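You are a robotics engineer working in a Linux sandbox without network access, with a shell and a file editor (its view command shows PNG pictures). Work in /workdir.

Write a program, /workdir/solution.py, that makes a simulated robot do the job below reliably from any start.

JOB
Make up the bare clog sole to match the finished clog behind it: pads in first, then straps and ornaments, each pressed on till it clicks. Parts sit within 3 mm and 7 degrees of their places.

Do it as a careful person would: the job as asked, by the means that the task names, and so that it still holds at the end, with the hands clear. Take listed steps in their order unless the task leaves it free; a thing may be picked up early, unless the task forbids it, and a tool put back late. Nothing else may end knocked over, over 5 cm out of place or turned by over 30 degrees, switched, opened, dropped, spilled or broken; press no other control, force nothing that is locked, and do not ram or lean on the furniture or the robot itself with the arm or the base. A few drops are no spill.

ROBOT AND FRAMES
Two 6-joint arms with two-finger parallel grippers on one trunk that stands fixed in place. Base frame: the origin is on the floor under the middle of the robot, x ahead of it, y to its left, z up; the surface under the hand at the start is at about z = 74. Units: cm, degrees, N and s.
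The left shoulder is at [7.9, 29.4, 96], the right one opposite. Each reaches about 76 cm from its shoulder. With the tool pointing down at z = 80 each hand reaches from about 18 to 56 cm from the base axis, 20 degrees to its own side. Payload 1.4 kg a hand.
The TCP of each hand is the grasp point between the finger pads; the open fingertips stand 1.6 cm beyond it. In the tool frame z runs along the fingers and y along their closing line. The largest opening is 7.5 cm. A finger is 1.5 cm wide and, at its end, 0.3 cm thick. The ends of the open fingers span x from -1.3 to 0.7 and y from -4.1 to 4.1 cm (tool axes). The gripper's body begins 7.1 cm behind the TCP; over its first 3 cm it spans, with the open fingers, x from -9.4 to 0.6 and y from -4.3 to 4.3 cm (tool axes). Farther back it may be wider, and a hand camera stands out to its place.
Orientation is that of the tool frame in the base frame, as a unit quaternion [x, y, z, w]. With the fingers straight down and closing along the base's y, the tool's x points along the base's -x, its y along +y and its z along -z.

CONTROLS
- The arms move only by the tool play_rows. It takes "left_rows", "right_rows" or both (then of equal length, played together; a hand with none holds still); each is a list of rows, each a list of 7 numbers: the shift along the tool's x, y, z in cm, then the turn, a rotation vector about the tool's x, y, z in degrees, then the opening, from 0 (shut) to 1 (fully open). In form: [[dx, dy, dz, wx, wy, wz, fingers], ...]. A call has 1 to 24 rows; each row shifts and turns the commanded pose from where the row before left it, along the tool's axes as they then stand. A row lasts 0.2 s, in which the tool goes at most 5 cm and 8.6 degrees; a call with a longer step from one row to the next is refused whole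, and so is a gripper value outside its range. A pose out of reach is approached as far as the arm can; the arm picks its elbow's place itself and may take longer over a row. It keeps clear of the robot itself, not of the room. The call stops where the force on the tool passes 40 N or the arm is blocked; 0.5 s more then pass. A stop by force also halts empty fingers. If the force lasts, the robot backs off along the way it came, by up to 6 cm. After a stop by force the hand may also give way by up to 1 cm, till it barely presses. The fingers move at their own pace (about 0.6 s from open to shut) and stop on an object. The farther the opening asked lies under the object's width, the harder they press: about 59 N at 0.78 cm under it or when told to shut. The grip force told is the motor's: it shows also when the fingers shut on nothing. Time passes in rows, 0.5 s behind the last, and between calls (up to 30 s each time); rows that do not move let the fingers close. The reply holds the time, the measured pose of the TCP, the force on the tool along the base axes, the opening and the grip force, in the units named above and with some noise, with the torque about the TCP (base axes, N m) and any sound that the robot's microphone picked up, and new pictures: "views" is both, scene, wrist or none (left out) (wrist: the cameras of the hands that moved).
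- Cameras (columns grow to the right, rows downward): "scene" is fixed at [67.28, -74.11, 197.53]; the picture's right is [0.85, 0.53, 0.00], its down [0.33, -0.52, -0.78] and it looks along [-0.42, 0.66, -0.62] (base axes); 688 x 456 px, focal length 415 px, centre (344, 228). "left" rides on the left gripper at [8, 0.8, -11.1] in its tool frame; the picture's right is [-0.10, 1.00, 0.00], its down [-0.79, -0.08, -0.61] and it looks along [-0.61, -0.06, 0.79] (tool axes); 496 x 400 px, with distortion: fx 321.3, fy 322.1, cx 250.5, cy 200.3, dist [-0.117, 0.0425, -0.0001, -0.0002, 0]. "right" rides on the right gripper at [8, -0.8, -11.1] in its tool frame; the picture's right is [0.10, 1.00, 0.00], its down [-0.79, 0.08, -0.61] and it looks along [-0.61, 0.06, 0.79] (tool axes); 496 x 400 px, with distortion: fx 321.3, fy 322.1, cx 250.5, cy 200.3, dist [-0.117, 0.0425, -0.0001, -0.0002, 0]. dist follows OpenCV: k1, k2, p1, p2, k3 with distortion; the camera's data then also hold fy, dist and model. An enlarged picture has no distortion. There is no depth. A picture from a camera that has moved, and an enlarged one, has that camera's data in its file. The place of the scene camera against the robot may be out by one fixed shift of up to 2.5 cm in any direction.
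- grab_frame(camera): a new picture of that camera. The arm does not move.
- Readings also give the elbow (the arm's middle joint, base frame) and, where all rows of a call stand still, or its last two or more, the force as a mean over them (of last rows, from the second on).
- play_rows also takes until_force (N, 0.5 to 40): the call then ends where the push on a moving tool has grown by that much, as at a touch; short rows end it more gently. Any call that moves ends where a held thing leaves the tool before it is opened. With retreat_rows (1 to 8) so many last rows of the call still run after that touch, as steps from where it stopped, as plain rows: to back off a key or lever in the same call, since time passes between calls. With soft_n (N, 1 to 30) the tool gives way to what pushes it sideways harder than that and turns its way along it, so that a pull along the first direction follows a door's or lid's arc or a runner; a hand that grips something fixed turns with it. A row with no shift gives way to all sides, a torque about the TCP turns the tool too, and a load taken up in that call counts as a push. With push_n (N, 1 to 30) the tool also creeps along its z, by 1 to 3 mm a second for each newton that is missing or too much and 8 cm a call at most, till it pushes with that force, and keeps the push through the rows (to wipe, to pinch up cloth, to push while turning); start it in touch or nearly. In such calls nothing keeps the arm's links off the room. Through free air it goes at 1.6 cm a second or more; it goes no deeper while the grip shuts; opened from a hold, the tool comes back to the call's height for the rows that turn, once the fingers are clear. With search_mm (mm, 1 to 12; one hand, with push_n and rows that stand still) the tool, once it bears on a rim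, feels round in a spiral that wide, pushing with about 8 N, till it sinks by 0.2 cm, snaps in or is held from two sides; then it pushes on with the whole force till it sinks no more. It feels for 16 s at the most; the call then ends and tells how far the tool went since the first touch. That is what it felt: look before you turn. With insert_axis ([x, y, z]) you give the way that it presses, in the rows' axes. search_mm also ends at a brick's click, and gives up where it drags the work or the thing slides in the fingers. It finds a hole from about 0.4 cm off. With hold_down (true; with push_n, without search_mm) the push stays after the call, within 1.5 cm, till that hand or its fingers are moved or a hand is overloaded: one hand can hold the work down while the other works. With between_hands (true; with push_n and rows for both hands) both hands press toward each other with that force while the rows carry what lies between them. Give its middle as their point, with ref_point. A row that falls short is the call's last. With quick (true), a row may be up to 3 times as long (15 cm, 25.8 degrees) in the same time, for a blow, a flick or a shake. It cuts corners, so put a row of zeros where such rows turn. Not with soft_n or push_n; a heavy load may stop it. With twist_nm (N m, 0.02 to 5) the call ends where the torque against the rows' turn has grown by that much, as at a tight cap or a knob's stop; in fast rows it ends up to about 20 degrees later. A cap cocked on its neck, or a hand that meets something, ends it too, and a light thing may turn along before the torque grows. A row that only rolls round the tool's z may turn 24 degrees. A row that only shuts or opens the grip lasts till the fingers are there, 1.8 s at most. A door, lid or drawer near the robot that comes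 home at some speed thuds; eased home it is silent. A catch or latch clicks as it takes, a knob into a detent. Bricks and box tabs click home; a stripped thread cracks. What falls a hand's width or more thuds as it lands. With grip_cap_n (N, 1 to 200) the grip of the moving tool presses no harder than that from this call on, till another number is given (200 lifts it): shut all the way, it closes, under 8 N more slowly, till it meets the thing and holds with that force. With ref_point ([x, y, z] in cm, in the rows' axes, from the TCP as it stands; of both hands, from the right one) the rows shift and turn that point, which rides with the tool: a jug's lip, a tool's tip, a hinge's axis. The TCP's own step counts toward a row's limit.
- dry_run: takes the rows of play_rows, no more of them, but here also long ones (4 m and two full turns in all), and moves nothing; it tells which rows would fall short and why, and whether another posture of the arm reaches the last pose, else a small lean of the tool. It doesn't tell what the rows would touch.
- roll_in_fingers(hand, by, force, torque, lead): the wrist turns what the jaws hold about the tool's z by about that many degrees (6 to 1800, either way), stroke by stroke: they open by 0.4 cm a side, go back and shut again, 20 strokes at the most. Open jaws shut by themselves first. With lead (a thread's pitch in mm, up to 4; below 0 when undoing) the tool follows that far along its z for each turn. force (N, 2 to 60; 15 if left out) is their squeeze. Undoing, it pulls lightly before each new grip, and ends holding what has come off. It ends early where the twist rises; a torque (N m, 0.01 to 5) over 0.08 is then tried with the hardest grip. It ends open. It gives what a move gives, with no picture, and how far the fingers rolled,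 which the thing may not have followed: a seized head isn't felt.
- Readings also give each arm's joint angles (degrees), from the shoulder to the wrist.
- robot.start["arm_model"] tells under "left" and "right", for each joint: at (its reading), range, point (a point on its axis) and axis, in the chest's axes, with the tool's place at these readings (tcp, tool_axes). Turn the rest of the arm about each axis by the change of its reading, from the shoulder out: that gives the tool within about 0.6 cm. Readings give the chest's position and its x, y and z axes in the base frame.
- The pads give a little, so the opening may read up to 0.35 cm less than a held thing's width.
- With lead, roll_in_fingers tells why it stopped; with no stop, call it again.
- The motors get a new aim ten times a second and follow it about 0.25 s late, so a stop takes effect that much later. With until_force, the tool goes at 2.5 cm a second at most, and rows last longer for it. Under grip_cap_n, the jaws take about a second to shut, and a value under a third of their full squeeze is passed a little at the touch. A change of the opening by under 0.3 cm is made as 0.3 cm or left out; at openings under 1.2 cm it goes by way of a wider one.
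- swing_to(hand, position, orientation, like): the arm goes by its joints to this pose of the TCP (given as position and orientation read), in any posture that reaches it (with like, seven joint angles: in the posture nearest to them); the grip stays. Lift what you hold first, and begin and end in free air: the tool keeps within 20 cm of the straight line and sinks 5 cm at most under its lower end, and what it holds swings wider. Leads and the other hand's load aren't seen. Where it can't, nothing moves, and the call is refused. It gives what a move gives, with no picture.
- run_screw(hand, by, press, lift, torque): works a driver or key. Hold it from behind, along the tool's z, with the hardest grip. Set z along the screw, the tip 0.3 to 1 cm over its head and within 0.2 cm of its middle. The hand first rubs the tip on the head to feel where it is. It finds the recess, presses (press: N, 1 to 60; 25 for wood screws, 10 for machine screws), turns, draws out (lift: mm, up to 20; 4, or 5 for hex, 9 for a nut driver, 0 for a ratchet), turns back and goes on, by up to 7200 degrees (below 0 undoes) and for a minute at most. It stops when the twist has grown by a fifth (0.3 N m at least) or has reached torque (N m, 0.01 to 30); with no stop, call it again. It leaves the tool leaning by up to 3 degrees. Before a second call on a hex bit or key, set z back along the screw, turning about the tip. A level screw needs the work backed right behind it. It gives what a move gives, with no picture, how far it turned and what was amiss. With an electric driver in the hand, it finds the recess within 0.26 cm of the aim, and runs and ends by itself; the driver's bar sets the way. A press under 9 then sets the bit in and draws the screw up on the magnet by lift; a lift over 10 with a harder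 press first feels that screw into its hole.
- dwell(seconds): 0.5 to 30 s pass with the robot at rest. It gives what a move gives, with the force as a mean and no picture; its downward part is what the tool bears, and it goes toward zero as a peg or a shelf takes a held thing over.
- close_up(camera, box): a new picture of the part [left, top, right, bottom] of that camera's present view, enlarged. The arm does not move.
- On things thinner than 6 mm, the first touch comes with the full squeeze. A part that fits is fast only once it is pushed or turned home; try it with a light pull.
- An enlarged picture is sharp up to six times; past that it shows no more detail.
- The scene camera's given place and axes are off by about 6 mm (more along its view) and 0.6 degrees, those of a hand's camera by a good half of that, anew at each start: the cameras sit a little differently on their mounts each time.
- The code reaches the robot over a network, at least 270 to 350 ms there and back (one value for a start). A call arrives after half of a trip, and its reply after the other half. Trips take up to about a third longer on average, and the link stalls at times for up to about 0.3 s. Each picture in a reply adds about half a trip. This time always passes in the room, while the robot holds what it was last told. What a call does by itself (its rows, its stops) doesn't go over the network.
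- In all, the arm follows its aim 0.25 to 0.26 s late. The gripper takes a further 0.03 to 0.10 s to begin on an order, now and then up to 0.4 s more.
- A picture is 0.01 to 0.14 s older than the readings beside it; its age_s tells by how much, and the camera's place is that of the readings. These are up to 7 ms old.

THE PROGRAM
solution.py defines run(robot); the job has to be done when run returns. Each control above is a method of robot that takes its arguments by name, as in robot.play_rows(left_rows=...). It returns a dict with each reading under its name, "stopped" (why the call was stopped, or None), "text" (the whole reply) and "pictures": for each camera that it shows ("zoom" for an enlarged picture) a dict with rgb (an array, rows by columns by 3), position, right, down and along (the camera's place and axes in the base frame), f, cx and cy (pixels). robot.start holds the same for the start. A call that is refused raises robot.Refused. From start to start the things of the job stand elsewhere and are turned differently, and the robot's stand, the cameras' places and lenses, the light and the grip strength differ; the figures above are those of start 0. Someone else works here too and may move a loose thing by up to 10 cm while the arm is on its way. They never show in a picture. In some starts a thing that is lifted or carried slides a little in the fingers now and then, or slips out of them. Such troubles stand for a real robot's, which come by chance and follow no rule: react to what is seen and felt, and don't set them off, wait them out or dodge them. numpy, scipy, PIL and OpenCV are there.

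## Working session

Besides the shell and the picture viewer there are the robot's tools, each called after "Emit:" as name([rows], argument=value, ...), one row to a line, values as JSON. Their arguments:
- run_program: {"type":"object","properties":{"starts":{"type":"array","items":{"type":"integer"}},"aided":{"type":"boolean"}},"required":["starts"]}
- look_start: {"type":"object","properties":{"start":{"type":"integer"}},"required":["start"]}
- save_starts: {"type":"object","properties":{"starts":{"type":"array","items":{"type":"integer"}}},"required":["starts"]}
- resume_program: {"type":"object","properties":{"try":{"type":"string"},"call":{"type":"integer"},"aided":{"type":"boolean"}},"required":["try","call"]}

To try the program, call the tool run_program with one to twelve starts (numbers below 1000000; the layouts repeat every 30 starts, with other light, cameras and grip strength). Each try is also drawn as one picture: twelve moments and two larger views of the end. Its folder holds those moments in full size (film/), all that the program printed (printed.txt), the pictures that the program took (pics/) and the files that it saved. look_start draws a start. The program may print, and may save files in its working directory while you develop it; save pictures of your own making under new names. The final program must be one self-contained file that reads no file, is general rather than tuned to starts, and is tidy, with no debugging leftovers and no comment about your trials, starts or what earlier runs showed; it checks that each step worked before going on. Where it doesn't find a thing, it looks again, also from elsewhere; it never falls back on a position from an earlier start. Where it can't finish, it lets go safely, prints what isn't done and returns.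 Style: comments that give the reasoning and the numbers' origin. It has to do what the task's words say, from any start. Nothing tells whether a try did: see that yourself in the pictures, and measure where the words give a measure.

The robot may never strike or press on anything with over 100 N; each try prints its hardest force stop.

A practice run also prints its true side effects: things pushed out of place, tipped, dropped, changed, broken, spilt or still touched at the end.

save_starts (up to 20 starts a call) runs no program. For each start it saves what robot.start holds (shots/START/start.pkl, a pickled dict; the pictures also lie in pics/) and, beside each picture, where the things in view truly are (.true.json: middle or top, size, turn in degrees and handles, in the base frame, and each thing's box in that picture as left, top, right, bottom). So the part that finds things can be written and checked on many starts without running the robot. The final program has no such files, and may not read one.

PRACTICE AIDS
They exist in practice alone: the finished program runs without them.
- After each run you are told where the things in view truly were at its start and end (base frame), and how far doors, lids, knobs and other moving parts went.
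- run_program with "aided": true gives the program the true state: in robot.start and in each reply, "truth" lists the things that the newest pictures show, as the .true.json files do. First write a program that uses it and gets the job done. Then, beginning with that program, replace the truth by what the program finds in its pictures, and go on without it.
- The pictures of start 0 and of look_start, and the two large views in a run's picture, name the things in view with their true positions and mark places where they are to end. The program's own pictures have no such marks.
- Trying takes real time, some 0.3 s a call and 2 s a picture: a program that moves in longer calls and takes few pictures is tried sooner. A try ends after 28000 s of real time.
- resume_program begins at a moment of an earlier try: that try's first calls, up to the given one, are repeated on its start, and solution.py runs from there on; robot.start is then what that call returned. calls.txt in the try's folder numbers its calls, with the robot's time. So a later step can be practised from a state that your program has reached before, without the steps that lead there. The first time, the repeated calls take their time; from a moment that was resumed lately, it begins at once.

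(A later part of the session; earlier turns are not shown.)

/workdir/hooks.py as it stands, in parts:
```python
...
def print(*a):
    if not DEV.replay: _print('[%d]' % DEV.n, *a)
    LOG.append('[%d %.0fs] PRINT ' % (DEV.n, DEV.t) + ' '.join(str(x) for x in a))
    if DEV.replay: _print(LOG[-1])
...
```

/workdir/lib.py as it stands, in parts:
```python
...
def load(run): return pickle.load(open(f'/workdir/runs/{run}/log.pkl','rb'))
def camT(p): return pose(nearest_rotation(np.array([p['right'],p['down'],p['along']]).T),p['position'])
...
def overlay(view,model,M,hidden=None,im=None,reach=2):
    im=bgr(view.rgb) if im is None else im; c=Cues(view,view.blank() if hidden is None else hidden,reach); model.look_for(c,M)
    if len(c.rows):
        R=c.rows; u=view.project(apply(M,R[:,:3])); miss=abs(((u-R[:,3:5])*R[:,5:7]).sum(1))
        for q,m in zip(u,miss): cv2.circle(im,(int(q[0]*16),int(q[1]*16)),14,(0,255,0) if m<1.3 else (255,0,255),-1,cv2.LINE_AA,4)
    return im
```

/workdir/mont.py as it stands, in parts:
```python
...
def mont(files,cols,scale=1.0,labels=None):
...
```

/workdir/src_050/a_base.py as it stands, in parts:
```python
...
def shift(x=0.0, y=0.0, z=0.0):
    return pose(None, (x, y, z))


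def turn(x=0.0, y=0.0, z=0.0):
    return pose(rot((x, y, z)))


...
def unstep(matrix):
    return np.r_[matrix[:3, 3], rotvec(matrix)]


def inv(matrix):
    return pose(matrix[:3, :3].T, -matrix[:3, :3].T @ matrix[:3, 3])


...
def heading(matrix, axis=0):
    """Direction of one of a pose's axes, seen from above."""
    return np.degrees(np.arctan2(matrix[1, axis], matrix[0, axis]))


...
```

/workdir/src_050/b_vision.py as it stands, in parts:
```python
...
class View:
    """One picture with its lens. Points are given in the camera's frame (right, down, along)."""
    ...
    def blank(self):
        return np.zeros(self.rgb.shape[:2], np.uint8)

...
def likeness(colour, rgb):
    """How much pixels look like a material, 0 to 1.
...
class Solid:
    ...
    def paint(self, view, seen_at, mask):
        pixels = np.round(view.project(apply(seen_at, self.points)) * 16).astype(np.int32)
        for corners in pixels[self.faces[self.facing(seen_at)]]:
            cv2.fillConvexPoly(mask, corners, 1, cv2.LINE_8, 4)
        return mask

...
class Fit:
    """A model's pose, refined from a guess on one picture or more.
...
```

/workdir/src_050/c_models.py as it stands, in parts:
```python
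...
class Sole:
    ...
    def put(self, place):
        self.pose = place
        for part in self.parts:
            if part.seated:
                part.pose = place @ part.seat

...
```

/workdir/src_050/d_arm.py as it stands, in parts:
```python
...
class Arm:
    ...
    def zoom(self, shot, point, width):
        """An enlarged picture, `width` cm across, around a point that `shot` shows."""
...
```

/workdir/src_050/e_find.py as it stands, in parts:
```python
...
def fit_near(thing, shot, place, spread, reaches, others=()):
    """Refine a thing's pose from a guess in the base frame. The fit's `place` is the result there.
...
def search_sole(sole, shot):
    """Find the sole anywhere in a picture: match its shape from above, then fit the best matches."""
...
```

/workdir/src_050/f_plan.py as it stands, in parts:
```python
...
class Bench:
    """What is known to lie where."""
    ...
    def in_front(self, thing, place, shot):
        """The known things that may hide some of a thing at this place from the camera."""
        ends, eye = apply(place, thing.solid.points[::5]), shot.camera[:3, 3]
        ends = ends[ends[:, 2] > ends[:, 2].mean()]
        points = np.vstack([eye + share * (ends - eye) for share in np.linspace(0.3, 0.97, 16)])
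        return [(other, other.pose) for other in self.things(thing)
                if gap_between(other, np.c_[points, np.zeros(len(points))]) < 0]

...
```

```bash
cd /workdir; cat src/g_survey.py; cat dev.py hooks.py x20.py
```

```text
# ----------------------------------------------------------------------------- getting about and looking


class Survey:
    """Moves the hands through free air, and finds out with their cameras where everything is."""

    # Spots to look at, each seen with about 15 cm around it: first the middle of the mat, then its margins.
    SPOTS = [(44, 12), (30, 8), (58, 10), (56, 34), (42, 36), (28, 34), (28, -12), (42, -12), (56, -12),
             (68, -10), (56, -28), (40, -30), (24, -26), (20, 0), (20, 22), (24, 46), (42, 50), (60, 48),
             (70, 36), (68, 22), (66, 2)]

    def __init__(self, robot):
        self.arms = Arm(robot, "left"), Arm(robot, "right")
        self.bench = Bench()
        self.busy = list(self.arms)      # the arms that aren't parked
        self.sole_in_doubt, self.vain_searches = True, 0

    def gaps(self, arm, q, opening=None):
        """How far the hand and its load would be from the known things, and above the ceiling."""
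        balls = Fingers(max(arm.opening, opening or 0, arm.gap)).balls
        if arm.part:
            balls = np.vstack([balls, moved_balls(arm.held, part_balls(arm.part))])
        balls = moved_balls(arm.tool(q), balls)
        return self.bench.clearance(balls, arm.part), (balls[:, 2] - balls[:, 3]).min() - self.bench.ceiling

    def way_up(self, arm, q, opening=None):
        """Angles that lead from these to above the ceiling.

        Backing out along the fingers keeps their place in the camera's view; where something is in the
        way of that, the hand goes straight up. Rather than stretch the elbow, it raises the shoulder.
        """
        path = [q]
        while len(path) < 20:
            q = path[-1]
            tool, (gap, over) = arm.tool(q), self.gaps(arm, q, opening)
            if over > 1 and gap > 1.5:
                break
            ways = [arm.solve(goal, q, 1.0) for goal in (tool @ shift(z=-2), shift(z=2) @ tool)]
            ways = [way for way in ways if way is not None and arm.bend(way) > min(arm.bend(q), 30)]
            ways.append(q - (0, 2.5, 0, 0, 0, 0))
            path.append(max(ways, key=lambda way: min(self.gaps(arm, way, opening)[0], 1.5)))
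        return path

    def go(self, arm, path, opening=None):
        arm.follow(path, opening)
        if arm.stopped:
            raise Setback("the arm was stopped on its way")

    def travel(self, arm, goal, opening=None):
        """Rise and go to these angles by the joints, with the shoulder raised as far as is needed to clear all."""
        rise = self.way_up(arm, arm.q)
        if len(rise) > 1:
            self.go(arm, rise[1:])
        routes = [(arm.q - up, goal - up) for up in np.outer((0, 3, 6, 10, 15, 22), (0, 1, 0, 0, 0, 0))]
        # Close to the shoulder there is no room to raise it: there the hand goes round, 32 cm out and 22 up.
        routes += [(np.r_[arm.q[0], 10, 90, 80, 90, roll], np.r_[goal[0], 10, 90, 80, 90, goal[5]])
                   for roll in (arm.q[5], goal[5])]
        best = (-np.inf, None)
        for route in routes:
            path = []
            for a, b in zip((arm.q, *route), (*route, goal)):
                way = difference(arm.tool(b), arm.tool(a))
                count = int(np.ceil(max(np.linalg.norm(way[:3]) / 3, np.abs(b - a).max() / 6.5)))
                path += [a + (b - a) * (i + 1) / count for i in range(count)]
            room = min(min(np.subtract(self.gaps(arm, q, opening), (1, 0))) - 5 * (not arm.allows(q, 0))
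                       for q in path + [goal])
            best = max(best, (room, path), key=lambda option: option[0])
            if room > 0:
                break
        self.go(arm, best[1] + [goal], opening)

    def use(self, arm):
        """Only one arm is over the work at a time; the other waits beside its shoulder, 22 cm up."""
        for other in self.busy:
            if other is not arm:
                self.travel(other, other.solve(shift(26, 1.37 * other.points[0, 1], BENCH_Z + 23) @ DOWN))
        self.busy = [arm] if arm else []

    def look(self, arm, point, distance, yaw=0, tilt=0, roll=0):
        """A picture with the point a little above the fingertips, from as near the wished angles as can be."""
        for _, more, lean_more, scale in sorted((abs(a) / 2 + abs(b) + 60 * abs(c - 1), a, b, c) for a in (0, -25, 25)
                                                for b in range(-24, 57, 8) for c in (1, 0.85, 1.2, 1.45)):
            tool = turn(z=arm.bearing(point)) @ turn(y=-tilt - lean_more) @ turn(x=roll) @ turn(z=yaw + more) @ DOWN
            tool = shift(*(point - apply(tool @ arm.mount, scale * distance * unit(np.array([0, -0.3, 1]))))) @ tool
            q = arm.solve(tool)
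            if q is not None and tilt + lean_more < 45 and min(self.gaps(arm, q)) > 2:
                self.use(arm)
                self.travel(arm, q, None if arm.part else 0.5)
                shot = arm.shoot()
                self.bench.note_mat(shot)
                return shot
        return None

    def look_at(self, point, distance, yaw=0):
        """As look, with the nearer arm if it can."""
        for arm in sorted(self.arms, key=lambda arm: np.linalg.norm(arm.points[0] - point) - 8 * (arm in self.busy)):
            shot = self.look(arm, point, distance, yaw)
            if shot:
                return shot
        return None

    def shots(self, spots, z=BENCH_Z):
        """Pictures of these spots. After each search in vain they are taken from another side."""
        distance, yaw = ((32, 0), (27, 45), (27, -45))[self.vain_searches % 3]
        for spot in spots:
            shot = self.look_at(np.array([*spot, z]), distance, yaw)
            if shot:
                yield shot

    def not_found(self, name):
        self.vain_searches += 1
        return Setback(f"{name} is nowhere to be seen")

    def find_sole(self):
        sole = self.bench.sole
        spots = ([] if sole.pose is None else [sole.pose[:2, 3]]) + self.SPOTS
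        for shot in self.shots(spots, BENCH_Z + SOLE_HEIGHT):
            fit = search_sole(sole, shot)
            if fit:
                self.sole_in_doubt = False
                return sole.put(fit.place)
        raise self.not_found("the sole")

    def calibrate(self):
        """Show each camera its own fingers and the sole from seven sides."""
        sole, sightings, finger_fits = self.bench.sole, [], []
        for arm in sorted(self.arms, key=lambda arm: arm not in self.busy):
            for yaw, tilt, roll, distance in ((0, 0, 0, 28), (50, 10, 0, 28), (75, 25, 12, 28), (10, 30, 20, 36),
                                              (-10, 30, -20, 28), (-75, 20, -12, 28), (-45, 0, 0, 34)):
                shot = self.look(arm, sole.pose[:3, 3], distance, yaw, tilt, roll)
                fit = shot and fit_near(sole, shot, sole.pose, (2, 1.5, 3, 4), (24, 16, 10, 6, 4, 3, 2))
                if shot and fit.score < 0.8:
                    fit = search_sole(sole, shot)
                if fit:
                    sightings.append((shot, fit))
                    sole.put(fit.place)
            finger_fits += [(arm, fit) for fit in self.see_fingers(arm)]
        if min(sum(shot.arm is arm for shot, _ in sightings) for arm in self.arms) < 4 or len(finger_fits) < 2:
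            raise Setback("too few of the pictures could be made out")
        place, miss = calibrate(self.arms, sightings, finger_fits)
        sole.put(place)
        if miss > 0.6:      # the wrist's sag, which changes with its posture, leaves up to 0.4
            raise Setback("the pictures don't agree")
        return True

    def see_fingers(self, arm):
        """Fits of the fingers' outline. Wide open, their distance apart also tells how far away they are."""
        arm.set_fingers(FULL_OPENING)
        shot = arm.shoot()
        tool, spread = inv(arm.mount), (0.4, 0.4, 0.4, 0.3, 0.3, 0.3)
        fit = Fit(shot.fingers, [(shot.view, shot.view.blank(), np.eye(4))], tool, tool, spread, (14, 10, 6, 4, 3, 2))
        if fit.score < 0.6:
            return []
        zoom = arm.zoom(shot, arm.tool()[:3, 3], 11)
        return [Fit(zoom.fingers, [(zoom.view, zoom.view.blank(), np.eye(4))], tool, tool, spread, (4, 3, 2), fit.pose)]

    def close_up(self, shot, part, place):
        points = part.solid.points
        return shot.arm.zoom(shot, apply(place, points.mean(0)), 1.6 * np.ptp(points, axis=0).max() + 3)

    def confirm(self, part, shot, place):
        """Refit a likely part in an enlarged picture; gives its pose if it fits well, and better than the other pad."""
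        zoom, others = self.close_up(shot, part, place), self.bench.in_front(part, place, shot)
        rivals = [pad for pad in self.bench.pads if isinstance(part, Pad) and pad is not part and not pad.seated]
        fits = [fit_part(kind, zoom, place, (0.5, 0.2, 1, 10), (12, 8, 5, 3, 2), others) for kind in [part] + rivals]
        return fits[0].place if fits[0].merit > 0.45 and fits[0].merit >= max(fit.merit for fit in fits) else None

    def find_pattern(self, clog):
        """Find the finished clog behind the sole, by way of its red or its blue strap."""
        x, y = self.bench.sole.pose[:2, 3]
        top = BENCH_Z + RISER[2] + SOLE_HEIGHT
        for shot in self.shots([(max(x + 18, 60) + a, y + b) for a in (0, 8, -8) for b in (0, -12, 12)], top):
            guesses = [fit.place @ turn(z=spin) @ inv(strap.seat) for strap in clog.parts[-2:] for spin in (0, 180)
                       for fit in search_part(strap, shot, top - strap.depth)[:1] if lean(fit.place) < 45]
            fits = [fit_near(clog, shot, guess, (1, 0.3, 1, 6), (12, 8, 6, 4, 3, 2)) for guess in guesses]
            fit = max(fits, key=lambda fit: fit.count, default=None)
            if fit and fit.score > 0.45 and fit.count > 50:
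                return clog.put(fit.place)
        raise self.not_found("the finished clog")

    def read_pattern(self):
        """Read off which strap of the finished clog carries the flower, and how that is turned."""
        bench = self.bench
        pads, straps, (*_, flower) = make_parts()
        clog, half = Sole(pads + straps), np.array(RISER) / 2
        for part in clog.parts:
            part.seated = part.done = True
        self.find_pattern(clog)
        bench.pattern = [Block(clog.pose, (-half[0], -half[1], -RISER[2] - SOLE_HEIGHT), (half[0], half[1], 0)),
                         Block(clog.pose, (-0.5, -4.5, 0), (10.2, 4.5, 6.4))]
        bench.ceiling = BENCH_Z + CLOG_HEIGHT
        for distance, yaw in ((24, 0), (30, 30), (30, -30), (38, 0)):
            crown = apply(straps[1].pose, (0, 0, straps[1].height + 1))
            shot = self.look_at(crown, distance, yaw)
            if shot:
                clog.put(fit_near(clog, shot, clog.pose, (1, 0.5, 1, 3), (14, 10, 6, 4, 3, 2)).place)
                zoom = shot.arm.zoom(shot, crown, 13)
                fits = [(fit_part(flower, zoom, strap.pose @ shift(z=strap.height) @ turn(z=spin), (0.5, 0.4, 1, 15),
                                  (20, 12, 8, 5, 3, 2)), i)
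                        for i, strap in enumerate(straps) for spin in (0, 15, 30, 45)]
                fit, chosen = max(fits, key=lambda pair: pair[0].merit)
                if fit.merit > 0.4 and fit.shown > 0.9:
                    break
        else:
            raise Setback("the finished clog's ornaments can't be made out")
        *brass, flower = bench.ornaments
        for i, strap in enumerate(bench.straps):
            ornament = flower if i == chosen else brass.pop()
            ornament.strap, ornament.seat = strap, strap.seat @ shift(z=strap.height + 0.06)
        # From this far the turn reads to about 3 degrees, so the nearest round angle is taken.
        flower.seat = flower.seat @ turn(z=round(wrap(heading(inv(clog.pose) @ fit.place), 60), -1))
        return True

    def missing(self):
        held = [arm.part for arm in self.arms]
        bench = self.bench      # the big parts come first, since they carry brass too
        return [part for part in bench.straps + bench.pads + bench.ornaments if part.pose is None and part not in held]

    def scan(self, shot):
        """Look in a picture for the parts whose place isn't known."""
        bench, sole = self.bench, self.bench.sole
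        for part in self.missing():
            fits = search_part(part, shot, BENCH_Z, bench.known())[:3]
            if part.handled:
                floor = sole.pose[2, 3] - isinstance(part, Pad) * part.depth / 2
                higher = search_part(part, shot, floor, bench.known(sole))
                fits = [fit for fit in higher if sole.bears(fit.place)][:2] + fits
            for fit in fits:
                part.pose = self.confirm(part, shot, fit.place)
                if part.pose is not None:
                    break

    def has_gone(self, thing, colour, shot):
        """Whether a picture shows the place of a thing, but hardly any of its colour there or within 8 pixels."""
        seen = inv(shot.camera) @ thing.pose
        points = apply(seen, thing.solid.points)
        if points[:, 2].min() < 6 or shot.view.holds(shot.view.project(points)).mean() < 0.7:
            return False
        drawn = thing.solid.paint(shot.view, seen, shot.view.blank())
        shown = drawn & (1 - shot.hidden(self.bench.in_front(thing, thing.pose, shot)))
        near = cv2.dilate(shown, np.ones((17, 17))) & (likeness(colour, shot.view.rgb) > 0.5)
        return shown.sum() > 0.6 * drawn.sum() and near.sum() < 0.15 * shown.sum()

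    def update(self, shot):
        """Someone may have moved things: forget those that a picture shows to be gone, and look for them in it."""
        for part in self.bench.loose():
            if part.pose is not None and self.has_gone(part, part.colour, shot):
                part.lose(part.pose[:3, 3])
        self.scan(shot)

    def find_parts(self, wanted):
        """Look for the missing parts, first where they were last. Only `wanted` has to be found."""
        spots = [part.last for part in self.missing() if part.last is not None]
        shots = self.shots(spots + self.SPOTS * (wanted.pose is None))
        while self.missing() and (shot := next(shots, None)):
            self.scan(shot)
        for part in self.missing():
            part.last = None
        if wanted.pose is None:
            raise self.not_found("it")




# ============================== dev harness (not part of the final program)
import pickle, time, traceback, os, sys
np.set_printoptions(suppress=True, linewidth=200, precision=2)
class DEV:
    replies = []; fits = []; n = 0; truth = {}; job = None; t = 0; replay = False
class Rec:
    def __init__(s, robot):
        s.robot = robot; s.start = robot.start; s.Refused = getattr(robot, 'Refused', Exception); s.keep('start', {}, robot.start)
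    def keep(s, name, kw, r):
        d = dict(r); DEV.t = r.get('time_s', DEV.t)
        if r.get('truth'):
            for nm in {t['name'] for t in r['truth']}: DEV.truth[nm] = [t for t in r['truth'] if t['name'] == nm]
            DEV.fresh = {t['name'] for t in r['truth']}
        DEV.n = len(DEV.replies)
        if not DEV.replay:
            d['pictures'] = {k: {**p, 'rgb': cv2.imencode('.png', p['rgb'], [16, 1])[1]} for k, p in (r.get('pictures') or {}).items()}
        DEV.replies.append((name, kw, d))
        if name != 'start':
            for l in r.get('text', '').split('\n'):
                if l and not l.startswith(('left_', 'right_', 'time', 'chest', 'left joints', 'right joints', 'stops so far')) and name == 'play_rows': say('   TEXT', l[:200])
    def __getattr__(s, name):
        def call(**kw):
            r = getattr(s.robot, name)(**kw); s.keep(name, kw, r); return r
        return call
LOG = []
def say(*a):
    LOG.append('[%d %.0fs] ' % (DEV.n, DEV.t) + ' '.join(str(x) for x in a))
    if DEV.replay: print(LOG[-1])
TN = {'long pad': 'long clog pad', 'round pad': 'round clog pad', 'yellow strap': 'yellow clog strap', 'red strap': 'red clog strap', 'blue strap': 'blue clog strap'}
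def centre(thing, place):
    if isinstance(thing, Sole): return apply(place, (0, 0, -1.7))
    return apply(place, (0, 0, (thing.height + .55) / 2 if isinstance(thing, Strap) else .45 if isinstance(thing, Ornament) else .4))
def vs_truth(thing, place):
    nm = 'bare clog sole' if isinstance(thing, Sole) else TN.get(thing.name, thing.name); c = centre(thing, place)
    if nm not in DEV.truth: return ''
    t = min(DEV.truth[nm], key=lambda t: np.linalg.norm(c - t['centre']))
    return 'vs truth%s %s yaw %.1f/%s tilt %s' % ('' if nm in DEV.fresh else '(old)', c - t['centre'], heading(place), t['yaw'], t['tilt'])
_fit_near = fit_near
def fit_near(thing, shot, place, spread, reaches, others=()):
    f = _fit_near(thing, shot, place, spread, reaches, others); DEV.fits.append((DEV.n, thing, shot, f, shot.hidden(others) if DEV.replay else None)) if DEV.replay else None
    return f
def hook(cls, name, after=None, before=None):
    old = getattr(cls, name) if not isinstance(cls, dict) else cls[name]
    def new(*a, **k):
        if before: before(*a, **k)
        r = old(*a, **k)
        if after: after(r, *a, **k)
        return r
    if isinstance(cls, dict): cls[name] = new
    else: setattr(cls, name, new)
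_run = run
def run(robot):
    t0 = time.process_time()
    try: _run(Rec(robot))
    except Exception: say('EXC', traceback.format_exc()[-1500:]); print('EXC', traceback.format_exc()[-600:])
    if not DEV.replay:
        pickle.dump(DEV.replies, open('replies.pkl', 'wb')); open('log.txt', 'w').write('\n'.join(LOG))
    print('cpu %.0f' % (time.process_time() - t0))
def dbg(thing, shot, fit):
    if DEV.replay: DEV.fits.append((DEV.n, thing, shot, fit, shot.hidden()))
class Hybrid:
    """recorded replies up to call n, then the live robot"""
    def __init__(s, robot, run, n):
        s.R = pickle.load(open('/workdir/runs/%s/replies.pkl' % run, 'rb'))[:n + 1]; s.i = 0; s.robot = robot; s.start = s.dec(s.R[0][2]); s.Refused = robot.Refused
    def dec(s, r): return {**r, 'pictures': {k: {**p, 'rgb': cv2.imdecode(p['rgb'], 1)} for k, p in r['pictures'].items()}}
    def __getattr__(s, name):
        def call(**kw):
            s.i += 1
            if s.i < len(s.R):
                assert s.R[s.i][0] == name, ('DIVERGED', s.i, name)
                if s.i == len(s.R) - 1 and getattr(DEV, 'cut', None): DEV.cut_now = True
                return s.dec(s.R[s.i][2])
            return getattr(s.robot, name)(**kw)
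        return call
def resume(run_, n):
    global run
    inner = run
    def run(robot): inner(Hybrid(robot, run_, n))
def snap(name, shot): cv2.imwrite(name + '.png', np.clip(shot.view.rgb[..., ::-1], 0, 255).astype(np.uint8))
def _cal(r, arms, sightings, ff):
    say('calib miss %.2f' % r[1], 'n', len(sightings), 'scores', [round(f.score, 2) for _, f in sightings], 'fing', [round(f.score, 2) for _, f in ff], vs_truth(DEV.job.bench.sole, r[0]))
    for a in arms: say('   ', a.side, a.offsets, a.foot, unstep(inv(a.given_mount) @ a.mount))
hook(globals(), 'calibrate', _cal)
hook(Survey, '__init__', lambda r, s, robot: setattr(DEV, 'job', s))
hook(Survey, 'read_pattern', lambda r, s: say('PATTERN', s.bench.pattern[0].pose[:3, 3], '%.1f' % heading(s.bench.pattern[0].pose), [(o.name[:3], o.strap.name[:3], round(float(heading(o.seat)), 1)) for o in s.bench.ornaments]))
hook(Survey, 'confirm', lambda r, s, part, shot, place: say('  confirm', part.name, place[:3, 3], 'REJECTED' if r is None else 'lean %.0f ' % lean(r) + vs_truth(part, r)))
hook(Survey, 'find_parts', lambda r, s, wanted: s.missing() and say('find_parts missing', [p.name for p in s.missing()]))
hook(Survey, 'find_sole', lambda r, s: say('find_sole', s.bench.sole.pose[:3, 3], '%.1f' % heading(s.bench.sole.pose)))
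hook(Survey, 'has_gone', lambda r, s, thing, colour, shot: r and say('GONE', getattr(thing, 'name', 'sole')))
hook(Planner, 'next_move', lambda m, s, part: say('MOVE', part.name, part.pose[:2, 3], 'lean %.0f' % lean(part.pose), m.arm.side, 'tilt %.0f' % (180 - lean(part.pose @ m.grasp.tool)), 'width', m.grasp.width, 'home' if m.kind == 'seat' else m.kind + ' to %s lean %.0f' % (m.to[:2, 3], lean(m.to))))
hook(Job, 'see_held', lambda r, s, arm, *a: say('  held gap %.2f' % arm.gap, unstep(arm.held @ DEV.grasp.tool), 'score %.2f' % r.score, vs_truth(arm.part, arm.tool() @ arm.held)))
hook(Job, 'feel_height', lambda r, s, arm, part, *a: say('  felt z %.2f seen %.2f' % (part.pose[2, 3], DEV.z0)), lambda s, arm, part, *a: setattr(DEV, 'z0', part.pose[2, 3]))
hook(Job, 'come_over', before=lambda s, part, move, *a: setattr(DEV, 'grasp', move.grasp))
hook(Job, 'see_sole', lambda r, s, *a, **k: say('  sole', s.bench.sole.pose[:3, 3], '%.1f score %.2f' % (heading(s.bench.sole.pose), DEV.lastfit.score), vs_truth(s.bench.sole, s.bench.sole.pose)))
hook(Job, 'offset', lambda r, s, arm, seat: say('    off', r, 'load %.1f' % arm.load))
hook(Job, 'feel_in', lambda r, s, arm, seat: say('IN', arm.part.name, r, 'steps', DEV.n - DEV.n0), lambda s, arm, seat: setattr(DEV, 'n0', DEV.n))
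DEV.allfits = []
hook(Fit, '__init__', lambda r, s, *a, **k: DEV.allfits.append(s))
def _fs(r, part, sights):
    f = max(DEV.allfits, key=lambda f: f.count)
    say('MEASURE', part.name, None if r is None else unstep(r), 'score %.2f' % f.score, 'n', f.count, 'off %.2f' % (9 if r is None else np.linalg.norm(apply(r, (0, 0, part.height)) - (0, 0, part.height))))
hook(globals(), "fit_seated", _fs, lambda *a: DEV.allfits.clear())
hook(Arm, 'play', lambda r, arm, *a, **k: (arm.adrift or 3 < arm.strain and abs(arm.load) < 6 and len(a[0]) == 1) and say('   STRAIN %.1f load %.1f' % (arm.strain, arm.load), 'ADRIFT' if arm.adrift else ''))
hook(Job, 'let_go', before=lambda s, arm, opening: say('  let go, load %.1f gap %.2f' % (arm.load, arm.gap)))
hook(Fit, '__init__', lambda r, s, *a, **k: setattr(DEV, 'lastfit', s))
hook(Arm, 'touch_down', lambda r, arm, far: say('  touch_down', r, 'load %.1f' % arm.load, 'clicked' if arm.clicked else ''))
hook(Arm, "settle_at", lambda r, arm, goal: say("  settle", r, "steps", DEV.n - DEV.n2, difference(arm.tool(), goal)), lambda *a: setattr(DEV, "n2", DEV.n))
def _press(r, arm, point, hardest):
    say('PRESS', [round(d[arm.side + '_wrist_force'][2]) for nm, _, d in DEV.replies[DEV.n1 + 1:]], 'CLICK' if arm.clicked else 'no click', 'STOPPED' if arm.stopped else '')
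hook(Arm, 'press', _press, lambda *a: setattr(DEV, 'n1', DEV.n))
_print = print
def print(*a):
    if not DEV.replay: _print('[%d]' % DEV.n, *a)
    LOG.append('[%d %.0fs] PRINT ' % (DEV.n, DEV.t) + ' '.join(str(x) for x in a))
    if DEV.replay: _print(LOG[-1])
def say(*a):
    LOG.append('[%d %.0fs] ' % (DEV.n, DEV.t) + ' '.join(str(x) for x in a))
    if DEV.replay: _print(LOG[-1])
hook(Arm, 'set_fingers', lambda r, arm, o: o == 0 and say('  gripped gap %.2f of %.2f' % (arm.gap, DEV.grasp.width if hasattr(DEV, 'grasp') else 0)))
hook(Job, 'touch', before=lambda s, arm, part, grasp: say('TOUCH', arm.side, 'tilt %.0f' % (180 - lean(part.pose @ grasp.tool)), 'q', arm.q))
hook(Job, 'lift_off', lambda r, s, arm, g: say('LIFT off ok'))
# resume on 037_start199 after the blue strap was levered loose
class Late:
    def __init__(s, robot):
        s.robot = robot; s.now = robot.start; s.start = pickle.load(open('/workdir/shots/199/start.pkl', 'rb')); s.Refused = robot.Refused
    def __getattr__(s, name): return getattr(s.robot, name)
def _run(robot):
    job = Job(robot); b = job.bench; now = robot.robot.now
    for a in job.arms:
        a.q = np.array(now[a.side + '_joint angles'])[JOINTS]; a.read(now); a.aim = a.q; a.opening = a.gap
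    for p in b.pads + b.straps[:2]: p.seated = p.done = True
    b.straps[2].seated = True
    b.sole.put(shift(52.6, 9.7, 77.4) @ turn(z=-90)); job.sole_in_doubt = False
    job.persist("The calibration", job.calibrate, 4)
    job.persist("The pattern", job.read_pattern, 4)
    b.straps[2].done = True
    for o in b.ornaments:
        if o.strap is not b.straps[2]: o.seated = o.done = o.handled = True
    b.sole.put(b.sole.pose)
    _p = job.persist; job.persist = lambda n, a, t: _p(n, a, min(t, 6))
    for stage in (job.fit_all, job.put_down_all, job.park):
        try: stage()
        except Setback as t: print(t)
    print([p.name for p in b.parts if not p.done])
_run2 = run
def run(robot): _run2(Late(robot))
```

```bash
cd /workdir; ls runs/051_start308 runs/051_start308/film; cat runs/051_start308/printed.txt | head -40; ls runs/051_start308/pics | wc -l; wc -l runs/051_start308/calls.txt; grep -n -i "slip\|thud\|left the\|leaves" runs/051_start308/calls.txt | head; sed -n 1,10p runs/051_start308/calls.txt; cat mont.py
```

```text
runs/051_start308:
calls.txt
film
film.png
pics
printed.txt
solution.py

runs/051_start308/film:
00_0s.png
01_106s.png
02_212s.png
03_498s.png
04_760s.png
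05_1157s.png
06_1577s.png
07_2269s.png
08_2649s.png
09_3261s.png
10_3805s.png
11_4595s.png
The blue strap: it slipped out of the fingers.
The brass ornament: it slipped out of the fingers.
The brass ornament: it didn't go into its hole.
The brass ornament: it didn't go into its hole.
The brass ornament: it didn't go into its hole.
The brass ornament: it didn't go into its hole.
The brass ornament: it didn't go into its hole.
The brass ornament: it didn't go into its hole.
The brass ornament: it didn't go into its hole.
The brass ornament: it didn't go into its hole.
The brass ornament: it didn't go into its hole.
The brass ornament: it didn't go into its hole.
The brass ornament: it didn't go into its hole.
The brass ornament: it didn't click.
The brass ornament: it didn't go into its hole.
The brass ornament: it didn't go into its hole.
The brass ornament: it didn't go into its hole.
The brass ornament: it didn't go into its hole.
The brass ornament: it didn't go into its hole.
The brass ornament: it didn't go into its hole.
The brass ornament: it didn't go into its hole.
The brass ornament is given up.
Not done: brass ornament.
1996
3475 runs/051_start308/calls.txt
1 3.3 s play_rows
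2 5.8 s play_rows
3 7.0 s play_rows
4 9.3 s play_rows
5 10.5 s play_rows
6 13.8 s play_rows
7 15.0 s play_rows
8 17.9 s play_rows
9 19.1 s play_rows
10 23.6 s play_rows
import sys,cv2,numpy as np
def mont(files,cols,scale=1.0,labels=None):
    ims=[cv2.imread(f) if isinstance(f,str) else f for f in files]
    h=max(i.shape[0] for i in ims);w=max(i.shape[1] for i in ims)
    rows=(len(ims)+cols-1)//cols
    M=np.zeros((rows*h,cols*w,3),np.uint8)
    for k,i in enumerate(ims):
        if i.ndim==2:i=cv2.cvtColor(i,cv2.COLOR_GRAY2BGR)
        i=i.copy()
        if labels: cv2.putText(i,str(labels[k]),(3,16),0,0.55,(255,0,255),2)
        M[k//cols*h:k//cols*h+i.shape[0],k%cols*w:k%cols*w+i.shape[1]]=i
    if scale!=1: M=cv2.resize(M,None,fx=scale,fy=scale,interpolation=cv2.INTER_AREA if scale<1 else cv2.INTER_CUBIC)
    return M
if __name__=='__main__':
    out,cols,scale=sys.argv[1],int(sys.argv[2]),float(sys.argv[3])
    fs=sys.argv[4:]
    cv2.imwrite(out,mont(fs,cols,scale,[f.split('/')[-3][-8:]+' '+f.split('/')[-1][:-4] for f in fs]))
```

```bash
cd /workdir; ls runs/051_start308/pics | grep zoom.png | tr '\n' ' ' | head -c 1500; echo; F=$(ls runs/051_start308/pics/*zoom.png | awk 'NR>=70 && NR<=99'); python3 mont.py /tmp/m.png 6 0.5 $F
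```

```text
027_zoom.png 050_zoom.png 059_zoom.png 063_zoom.png 064_zoom.png 065_zoom.png 066_zoom.png 067_zoom.png 073_zoom.png 077_zoom.png 081_zoom.png 085_zoom.png 088_zoom.png 1006_zoom.png 1013_zoom.png 1044_zoom.png 1047_zoom.png 1051_zoom.png 1054_zoom.png 1069_zoom.png 1073_zoom.png 1078_zoom.png 1085_zoom.png 1092_zoom.png 1099_zoom.png 1108_zoom.png 1116_zoom.png 1123_zoom.png 1132_zoom.png 1139_zoom.png 113_zoom.png 1146_zoom.png 1153_zoom.png 1160_zoom.png 118_zoom.png 1192_zoom.png 1195_zoom.png 1198_zoom.png 1201_zoom.png 1216_zoom.png 1220_zoom.png 1225_zoom.png 1232_zoom.png 1239_zoom.png 1247_zoom.png 124_zoom.png 1256_zoom.png 1263_zoom.png 1270_zoom.png 1279_zoom.png 1286_zoom.png 1293_zoom.png 1300_zoom.png 1309_zoom.png 1340_zoom.png 1343_zoom.png 1346_zoom.png 1349_zoom.png 1366_zoom.png 1370_zoom.png 1375_zoom.png 1382_zoom.png 1390_zoom.png 1397_zoom.png 1406_zoom.png 1413_zoom.png 141_zoom.png 1420_zoom.png 1429_zoom.png 1436_zoom.png 1443_zoom.png 144_zoom.png 1450_zoom.png 1459_zoom.png 1487_zoom.png 1490_zoom.png 1493_zoom.png 1496_zoom.png 1511_zoom.png 1515_zoom.png 1520_zoom.png 1527_zoom.png 1534_zoom.png 1541_zoom.png 1551_zoom.png 1558_zoom.png 1567_zoom.png 1574_zoom.png 1581_zoom.png 1588_zoom.png 1595_zoom.png 1602_zoom.png 1634_zoom.png 1638_zoom.png 1641_zoom.png 1644_zoom.png 1662_zoom.png 1666_zoom.png 1671_zoom.png 1678_zoom.png 1685_zoom.png 1692_zoom.png 1699_zoom.png 1708_zoom.png 1715_zoom.png 1722_zoom.png 172_zoom.png 1732_zoom.png 1739_zo
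```

View /tmp/m.png

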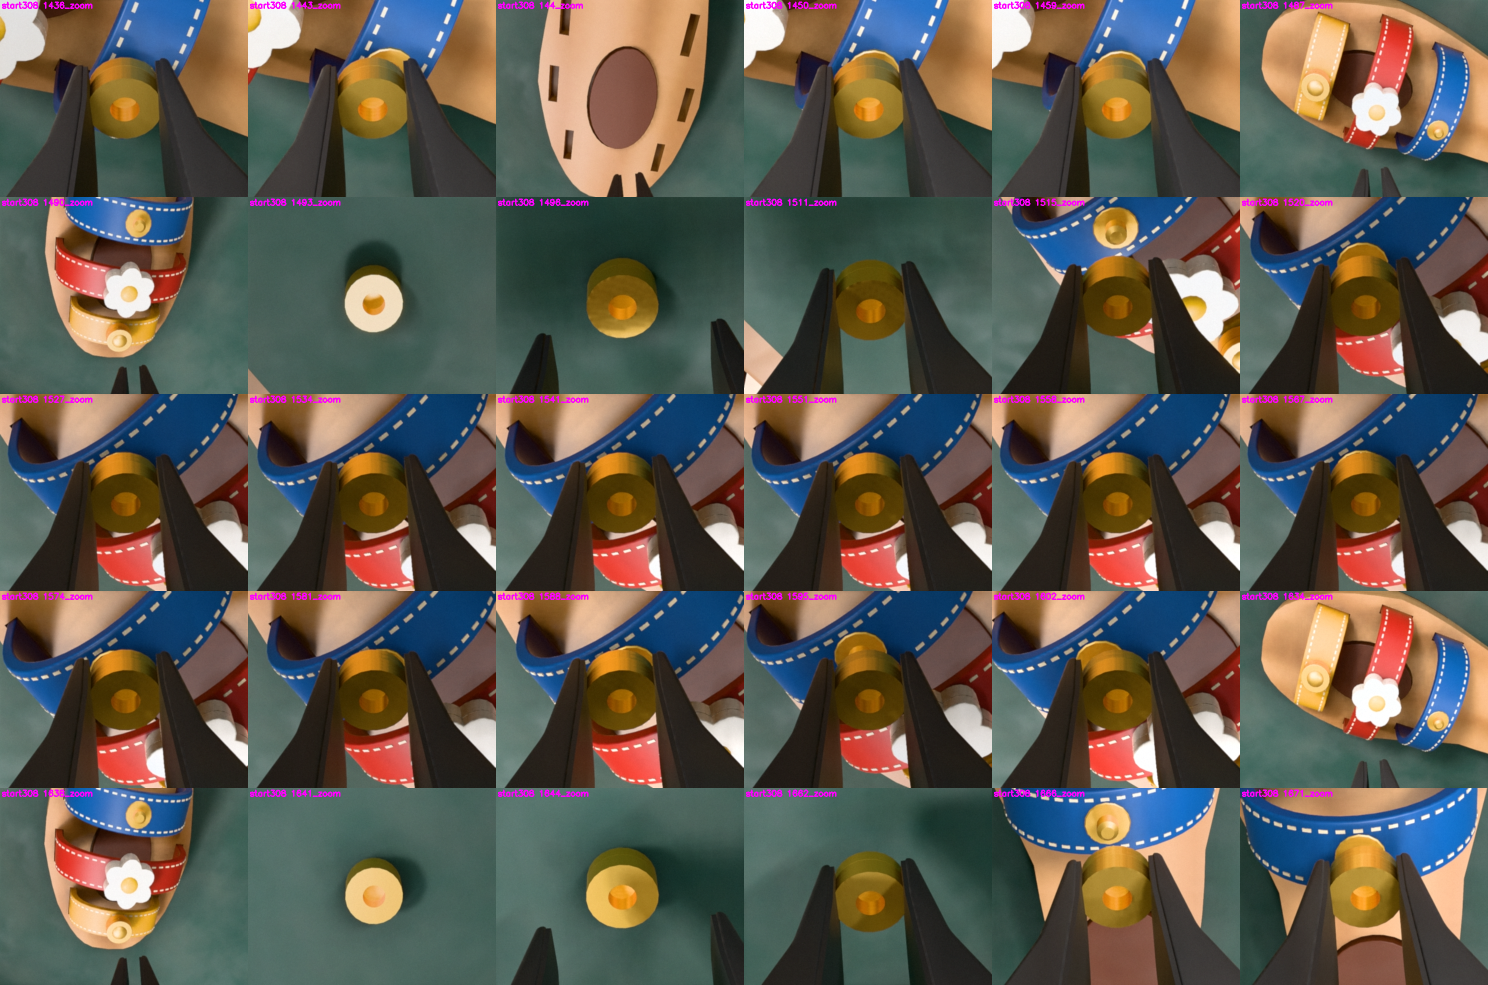

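```bash
cd /workdir; F=$(ls runs/051_start308/pics/*zoom.png | sort -t/ -k4 -n | awk -F/ '{n=$4+0; if(n>=480 && n<=800) print}'); echo $F | wc -w; python3 mont.py /tmp/m.png 8 0.4 $F
```

```text
39
```

View /tmp/m.png

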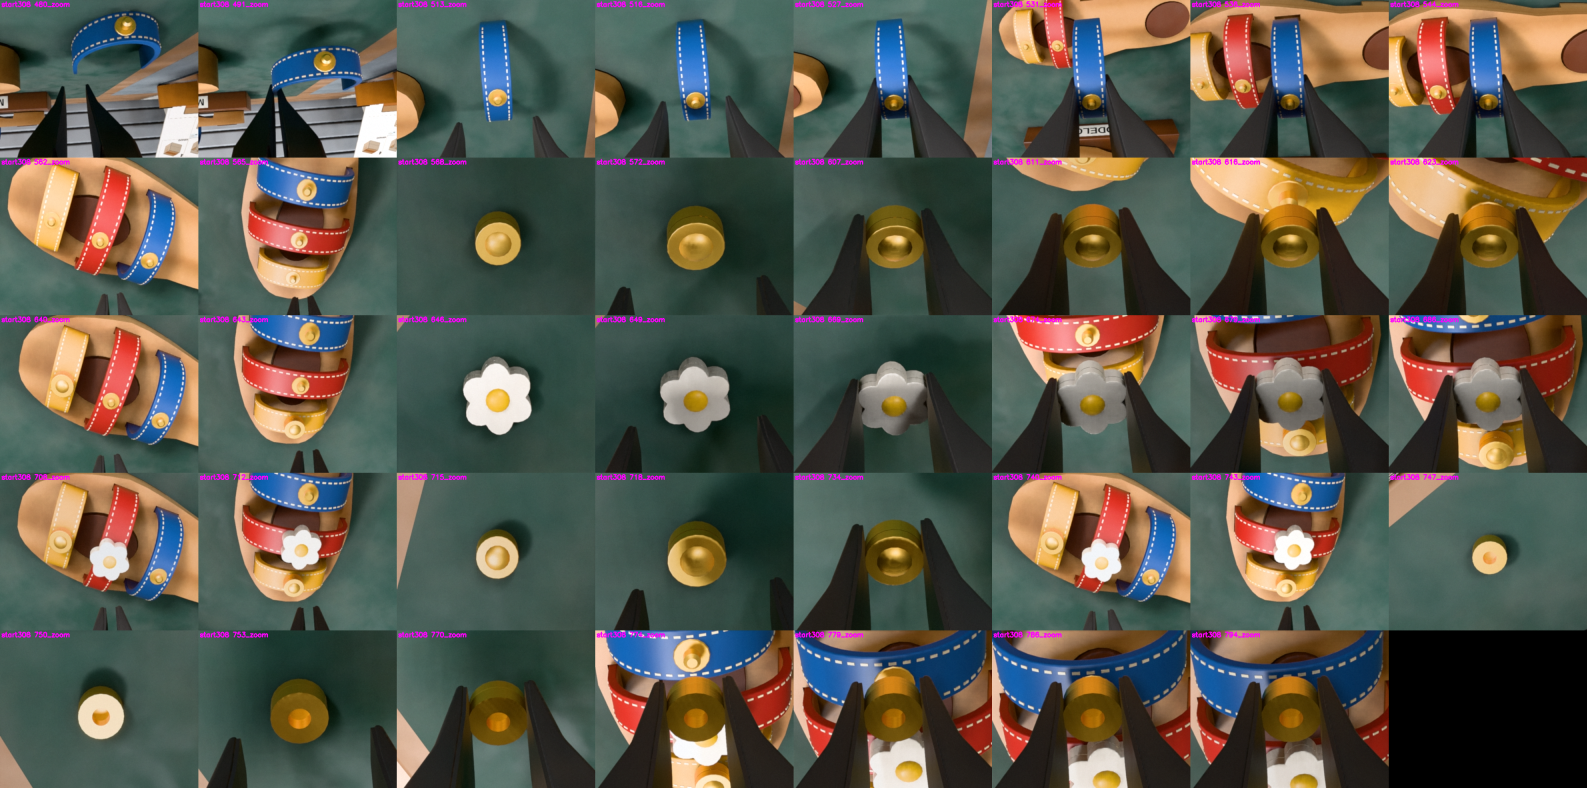

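```bash
cd /workdir; cat lib.py; ls runs/051_start319/pics | sort -n | awk '{n=$1+0; if(n>=693 && n<=716) printf "%s ", $0}'; echo; cat runs/051_start319/pics/704_zoom.json; echo; cat runs/051_start319/printed.txt; wc -l runs/051_start319/calls.txt
```

```text
import glob as _g
for _f in sorted(_g.glob('/workdir/%s/*.py'%__import__('os').environ.get('SRC','src'))): exec(compile(open(_f).read(),_f,'exec'),globals())
import pickle,json,time,sys
from mont import mont
np.set_printoptions(suppress=True,linewidth=200,precision=3)
def load(run): return pickle.load(open(f'/workdir/runs/{run}/log.pkl','rb'))
def camT(p): return pose(nearest_rotation(np.array([p['right'],p['down'],p['along']]).T),p['position'])
def bgr(i): return np.ascontiguousarray(np.clip(i[...,::-1],0,255).astype(np.uint8))
def overlay(view,model,M,hidden=None,im=None,reach=2):
    im=bgr(view.rgb) if im is None else im; c=Cues(view,view.blank() if hidden is None else hidden,reach); model.look_for(c,M)
    if len(c.rows):
        R=c.rows; u=view.project(apply(M,R[:,:3])); miss=abs(((u-R[:,3:5])*R[:,5:7]).sum(1))
        for q,m in zip(u,miss): cv2.circle(im,(int(q[0]*16),int(q[1]*16)),14,(0,255,0) if m<1.3 else (255,0,255),-1,cv2.LINE_AA,4)
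    return im
697_left.json 697_left.png 698_zoom.json 698_zoom.png 700_left.json 700_left.png 701_zoom.json 701_zoom.png 703_left.json 703_left.png 704_zoom.json 704_zoom.png 706_left.json 706_left.png 707_zoom.json 707_zoom.png 709_left.json 709_left.png 710_zoom.json 710_zoom.png 712_left.json 712_left.png 713_zoom.json 713_zoom.png 716_left.json 716_left.png 
{"position": [41.31, 4.67, 98.48], "right": [-0.2321, 0.9379, -0.258], "down": [0.5503, 0.3452, 0.7603], "along": [0.8021, 0.0345, -0.5962], "f": 733.8, "cx": 245.4, "cy": 422.3, "age_s": 0.05}
The long pad: it was not where it had been seen.
The long pad: it slipped out of the fingers.
The red strap: it is nowhere to be seen.
The red strap: it is nowhere to be seen.
The red strap: it is nowhere to be seen.
The red strap: it is nowhere to be seen.
The red strap is given up.
Not done: red strap, brass ornament.
876 runs/051_start319/calls.txt
```

```bash
cd /workdir; cat > t90.py <<'EOF'
from lib import *
class FS:
    def __init__(s, f):
        p = json.load(open(f + '.json')); p['rgb'] = cv2.imread(f + '.png')[..., ::-1]
        s.view = View(p); s.camera = camT(p); s.p = p
    def hidden(s, others=(), margin=3):
        m = s.view.blank(); tc = inv(s.camera)
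        m |= (likeness('finger', s.view.rgb) > 0.9).astype(np.uint8) & (s.view.rgb.sum(2) < 200)
        m = cv2.morphologyEx(m, cv2.MORPH_OPEN, np.ones((7, 7)))
        for t, p in others: t.paint(s.view, tc @ p, m)
        return cv2.dilate(m, np.ones((2 * margin + 1,) * 2))
    def sight(s, frame=np.eye(4), others=()): return s.view, s.hidden(others), frame
if __name__ == '__main__':
    D = '/workdir/runs/051_start319/pics/'
    b = Bench(); sole = b.sole
    for p in b.pads + b.straps: p.seated = p.done = True
    o1, o2, fl = b.ornaments
    for o, st in ((o1, b.straps[0]), (fl, b.straps[1])):
        o.strap, o.seat = st, st.seat @ shift(z=st.height + .06); o.seated = o.done = True
    ims = []
    for pair in ((703, 706), (709, 712)):
        part = b.straps[1]; sights = []; zs = []
        for n in pair:
            shot = FS(D + '%d_left' % n); zoom = FS(D + '%d_zoom' % (n + 1))
            f = search_sole(sole, shot); sole.put(f.place); print(n, f.score, f.place[:3, 3], heading(f.place))
            f = fit_near(sole, shot, sole.pose, (1, .3, .7, 3), (20, 14, 10, 6, 4, 3, 2), [(part, part.pose)]); sole.put(f.place); print('  wo', f.score, f.count, f.place[:3, 3], heading(f.place))
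            f = fit_near(sole, zoom, sole.pose, (0.2, 0.1, 0.3, 0.5), (6, 4, 3, 2), [(part, part.pose)]); print('  zoom', f.score, f.count, f.place[:3, 3], heading(f.place))
            inf = b.in_front(part, part.pose, shot); print([getattr(t, 'name', 'sole') for t, _ in inf])
            sights.append(zoom.sight(f.pose @ part.seat, inf)); zs.append(overlay(zoom.view, sole, f.pose, zoom.hidden([(part, part.pose)])))
        for angle in (0, -12, 12, -24, 24):
            f = Fit(part, sights, np.eye(4), np.eye(4), (0.5, 0.5, 0.5, 8, 8, 5), (22, 16, 12, 8, 5, 3, 2), turn(y=angle))
            print(angle, round(f.score, 2), f.count, unstep(f.pose))
            if angle == 0: f0 = f
        for (v, h, fr), z in zip(sights, zs):
            im = overlay(v, part, fr @ f0.pose, h); im[h > 0] //= 2; ims += [z, im]
    cv2.imwrite('/tmp/m.png', mont(ims, 4, 0.8))
EOF
python3 t90.py
```

```text
703 0.9 [53.226  7.869 76.536] -68.1117710127023
  wo 0.9669421487603306 117 [53.213  7.864 76.562] -68.06210748019008
  zoom 0.9224137931034483 214 [53.219  7.893 76.583] -68.25232038389079
['flower ornament']Traceback (most recent call last):
  File "/workdir/t90.py", line 25, in <module>
    f = search_sole(sole, shot); sole.put(f.place); print(n, f.score, f.place[:3, 3], heading(f.place))
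                                          ^^^^^^^
AttributeError: 'NoneType' object has no attribute 'place'
```

View /tmp/m.png

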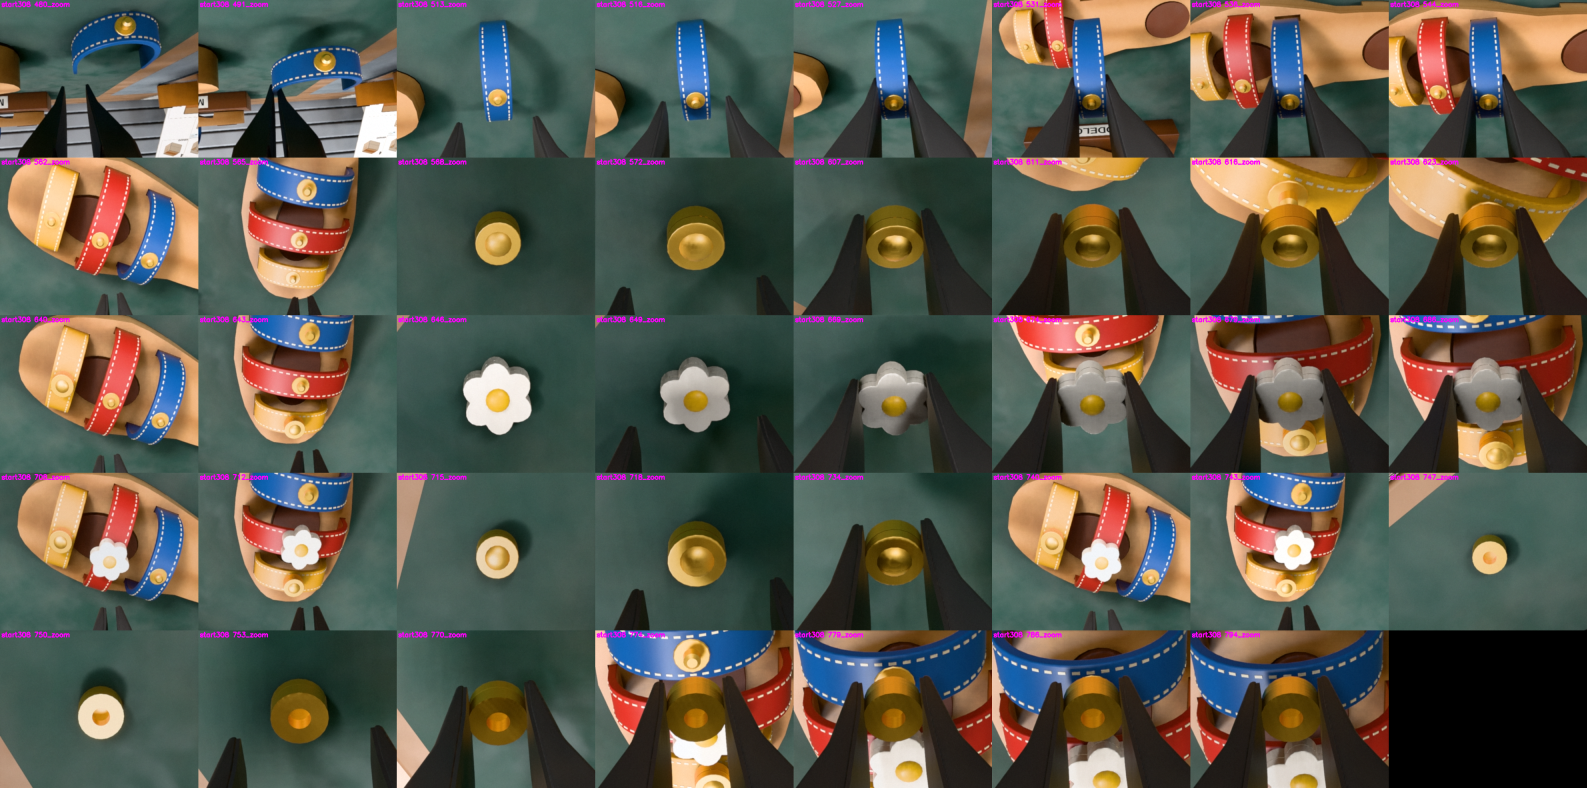

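```bash
cd /workdir; sed -i 's/f = search_sole(sole, shot); sole.put(f.place)/f = search_sole(sole, shot) or fit_near(sole, shot, sole.pose, (2, 1.5, 3, 4), (24, 16, 10, 6, 4, 3, 2)); sole.put(f.place)/' t90.py; python3 t90.py
```

```text
703 0.9 [53.226  7.869 76.536] -68.1117710127023
  wo 0.9669421487603306 117 [53.213  7.864 76.562] -68.06210748019008
  zoom 0.9224137931034483 214 [53.219  7.893 76.583] -68.25232038389079
['flower ornament']
706 0.9464285714285714 [53.285  7.884 76.565] -68.16830395169904
  wo 0.963855421686747 80 [53.275  7.896 76.59 ] -68.11142455712658
  zoom 0.9135802469135802 222 [53.342  7.834 76.535] -68.38446726038744
['blue strap', 'flower ornament']
0 0.33 39 [-0.102  0.109 -0.061  4.255  1.962  0.552]
-12 0.46 55 [-0.072  0.167  0.1    7.05   0.999  0.419]
12 0.32 37 [-0.269  0.089 -0.027  4.734  2.548  2.643]
-24 0.28 36 [-1.134  0.03  -0.046 -2.697 -5.156 -5.253]
24 0.14 39 [1.314 0.117 0.305 2.905 4.84  4.813]
709 0.9197080291970803 [53.187  7.938 76.521] -68.45994285554453
  wo 0.9669421487603306 117 [53.21   7.881 76.511] -68.19472832539113
  zoom 0.9434782608695652 217 [53.211  7.891 76.572] -68.28152427369245
['flower ornament']
712 0.9137931034482759 [53.31   7.908 76.614] -68.17478806129064
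  wo 0.9555555555555556 86 [53.296  7.919 76.617] -68.07200294403629
  zoom 0.9330708661417323 237 [53.371  7.85  76.574] -68.3597174712156
['blue strap', 'flower ornament']
0 0.29 39 [-0.025  0.031 -0.015  0.904  0.418  0.309]
-12 0.34 44 [-0.139  0.087 -0.056  3.608  1.467  1.538]
12 0.33 44 [-0.12   0.093 -0.059  3.495  1.322  1.422]
-24 0.35 46 [-1.129  0.004 -0.009 -1.842 -5.353 -5.546]
24 0.13 37 [ 1.168  0.047  0.291 -0.296  5.851  6.353]
```

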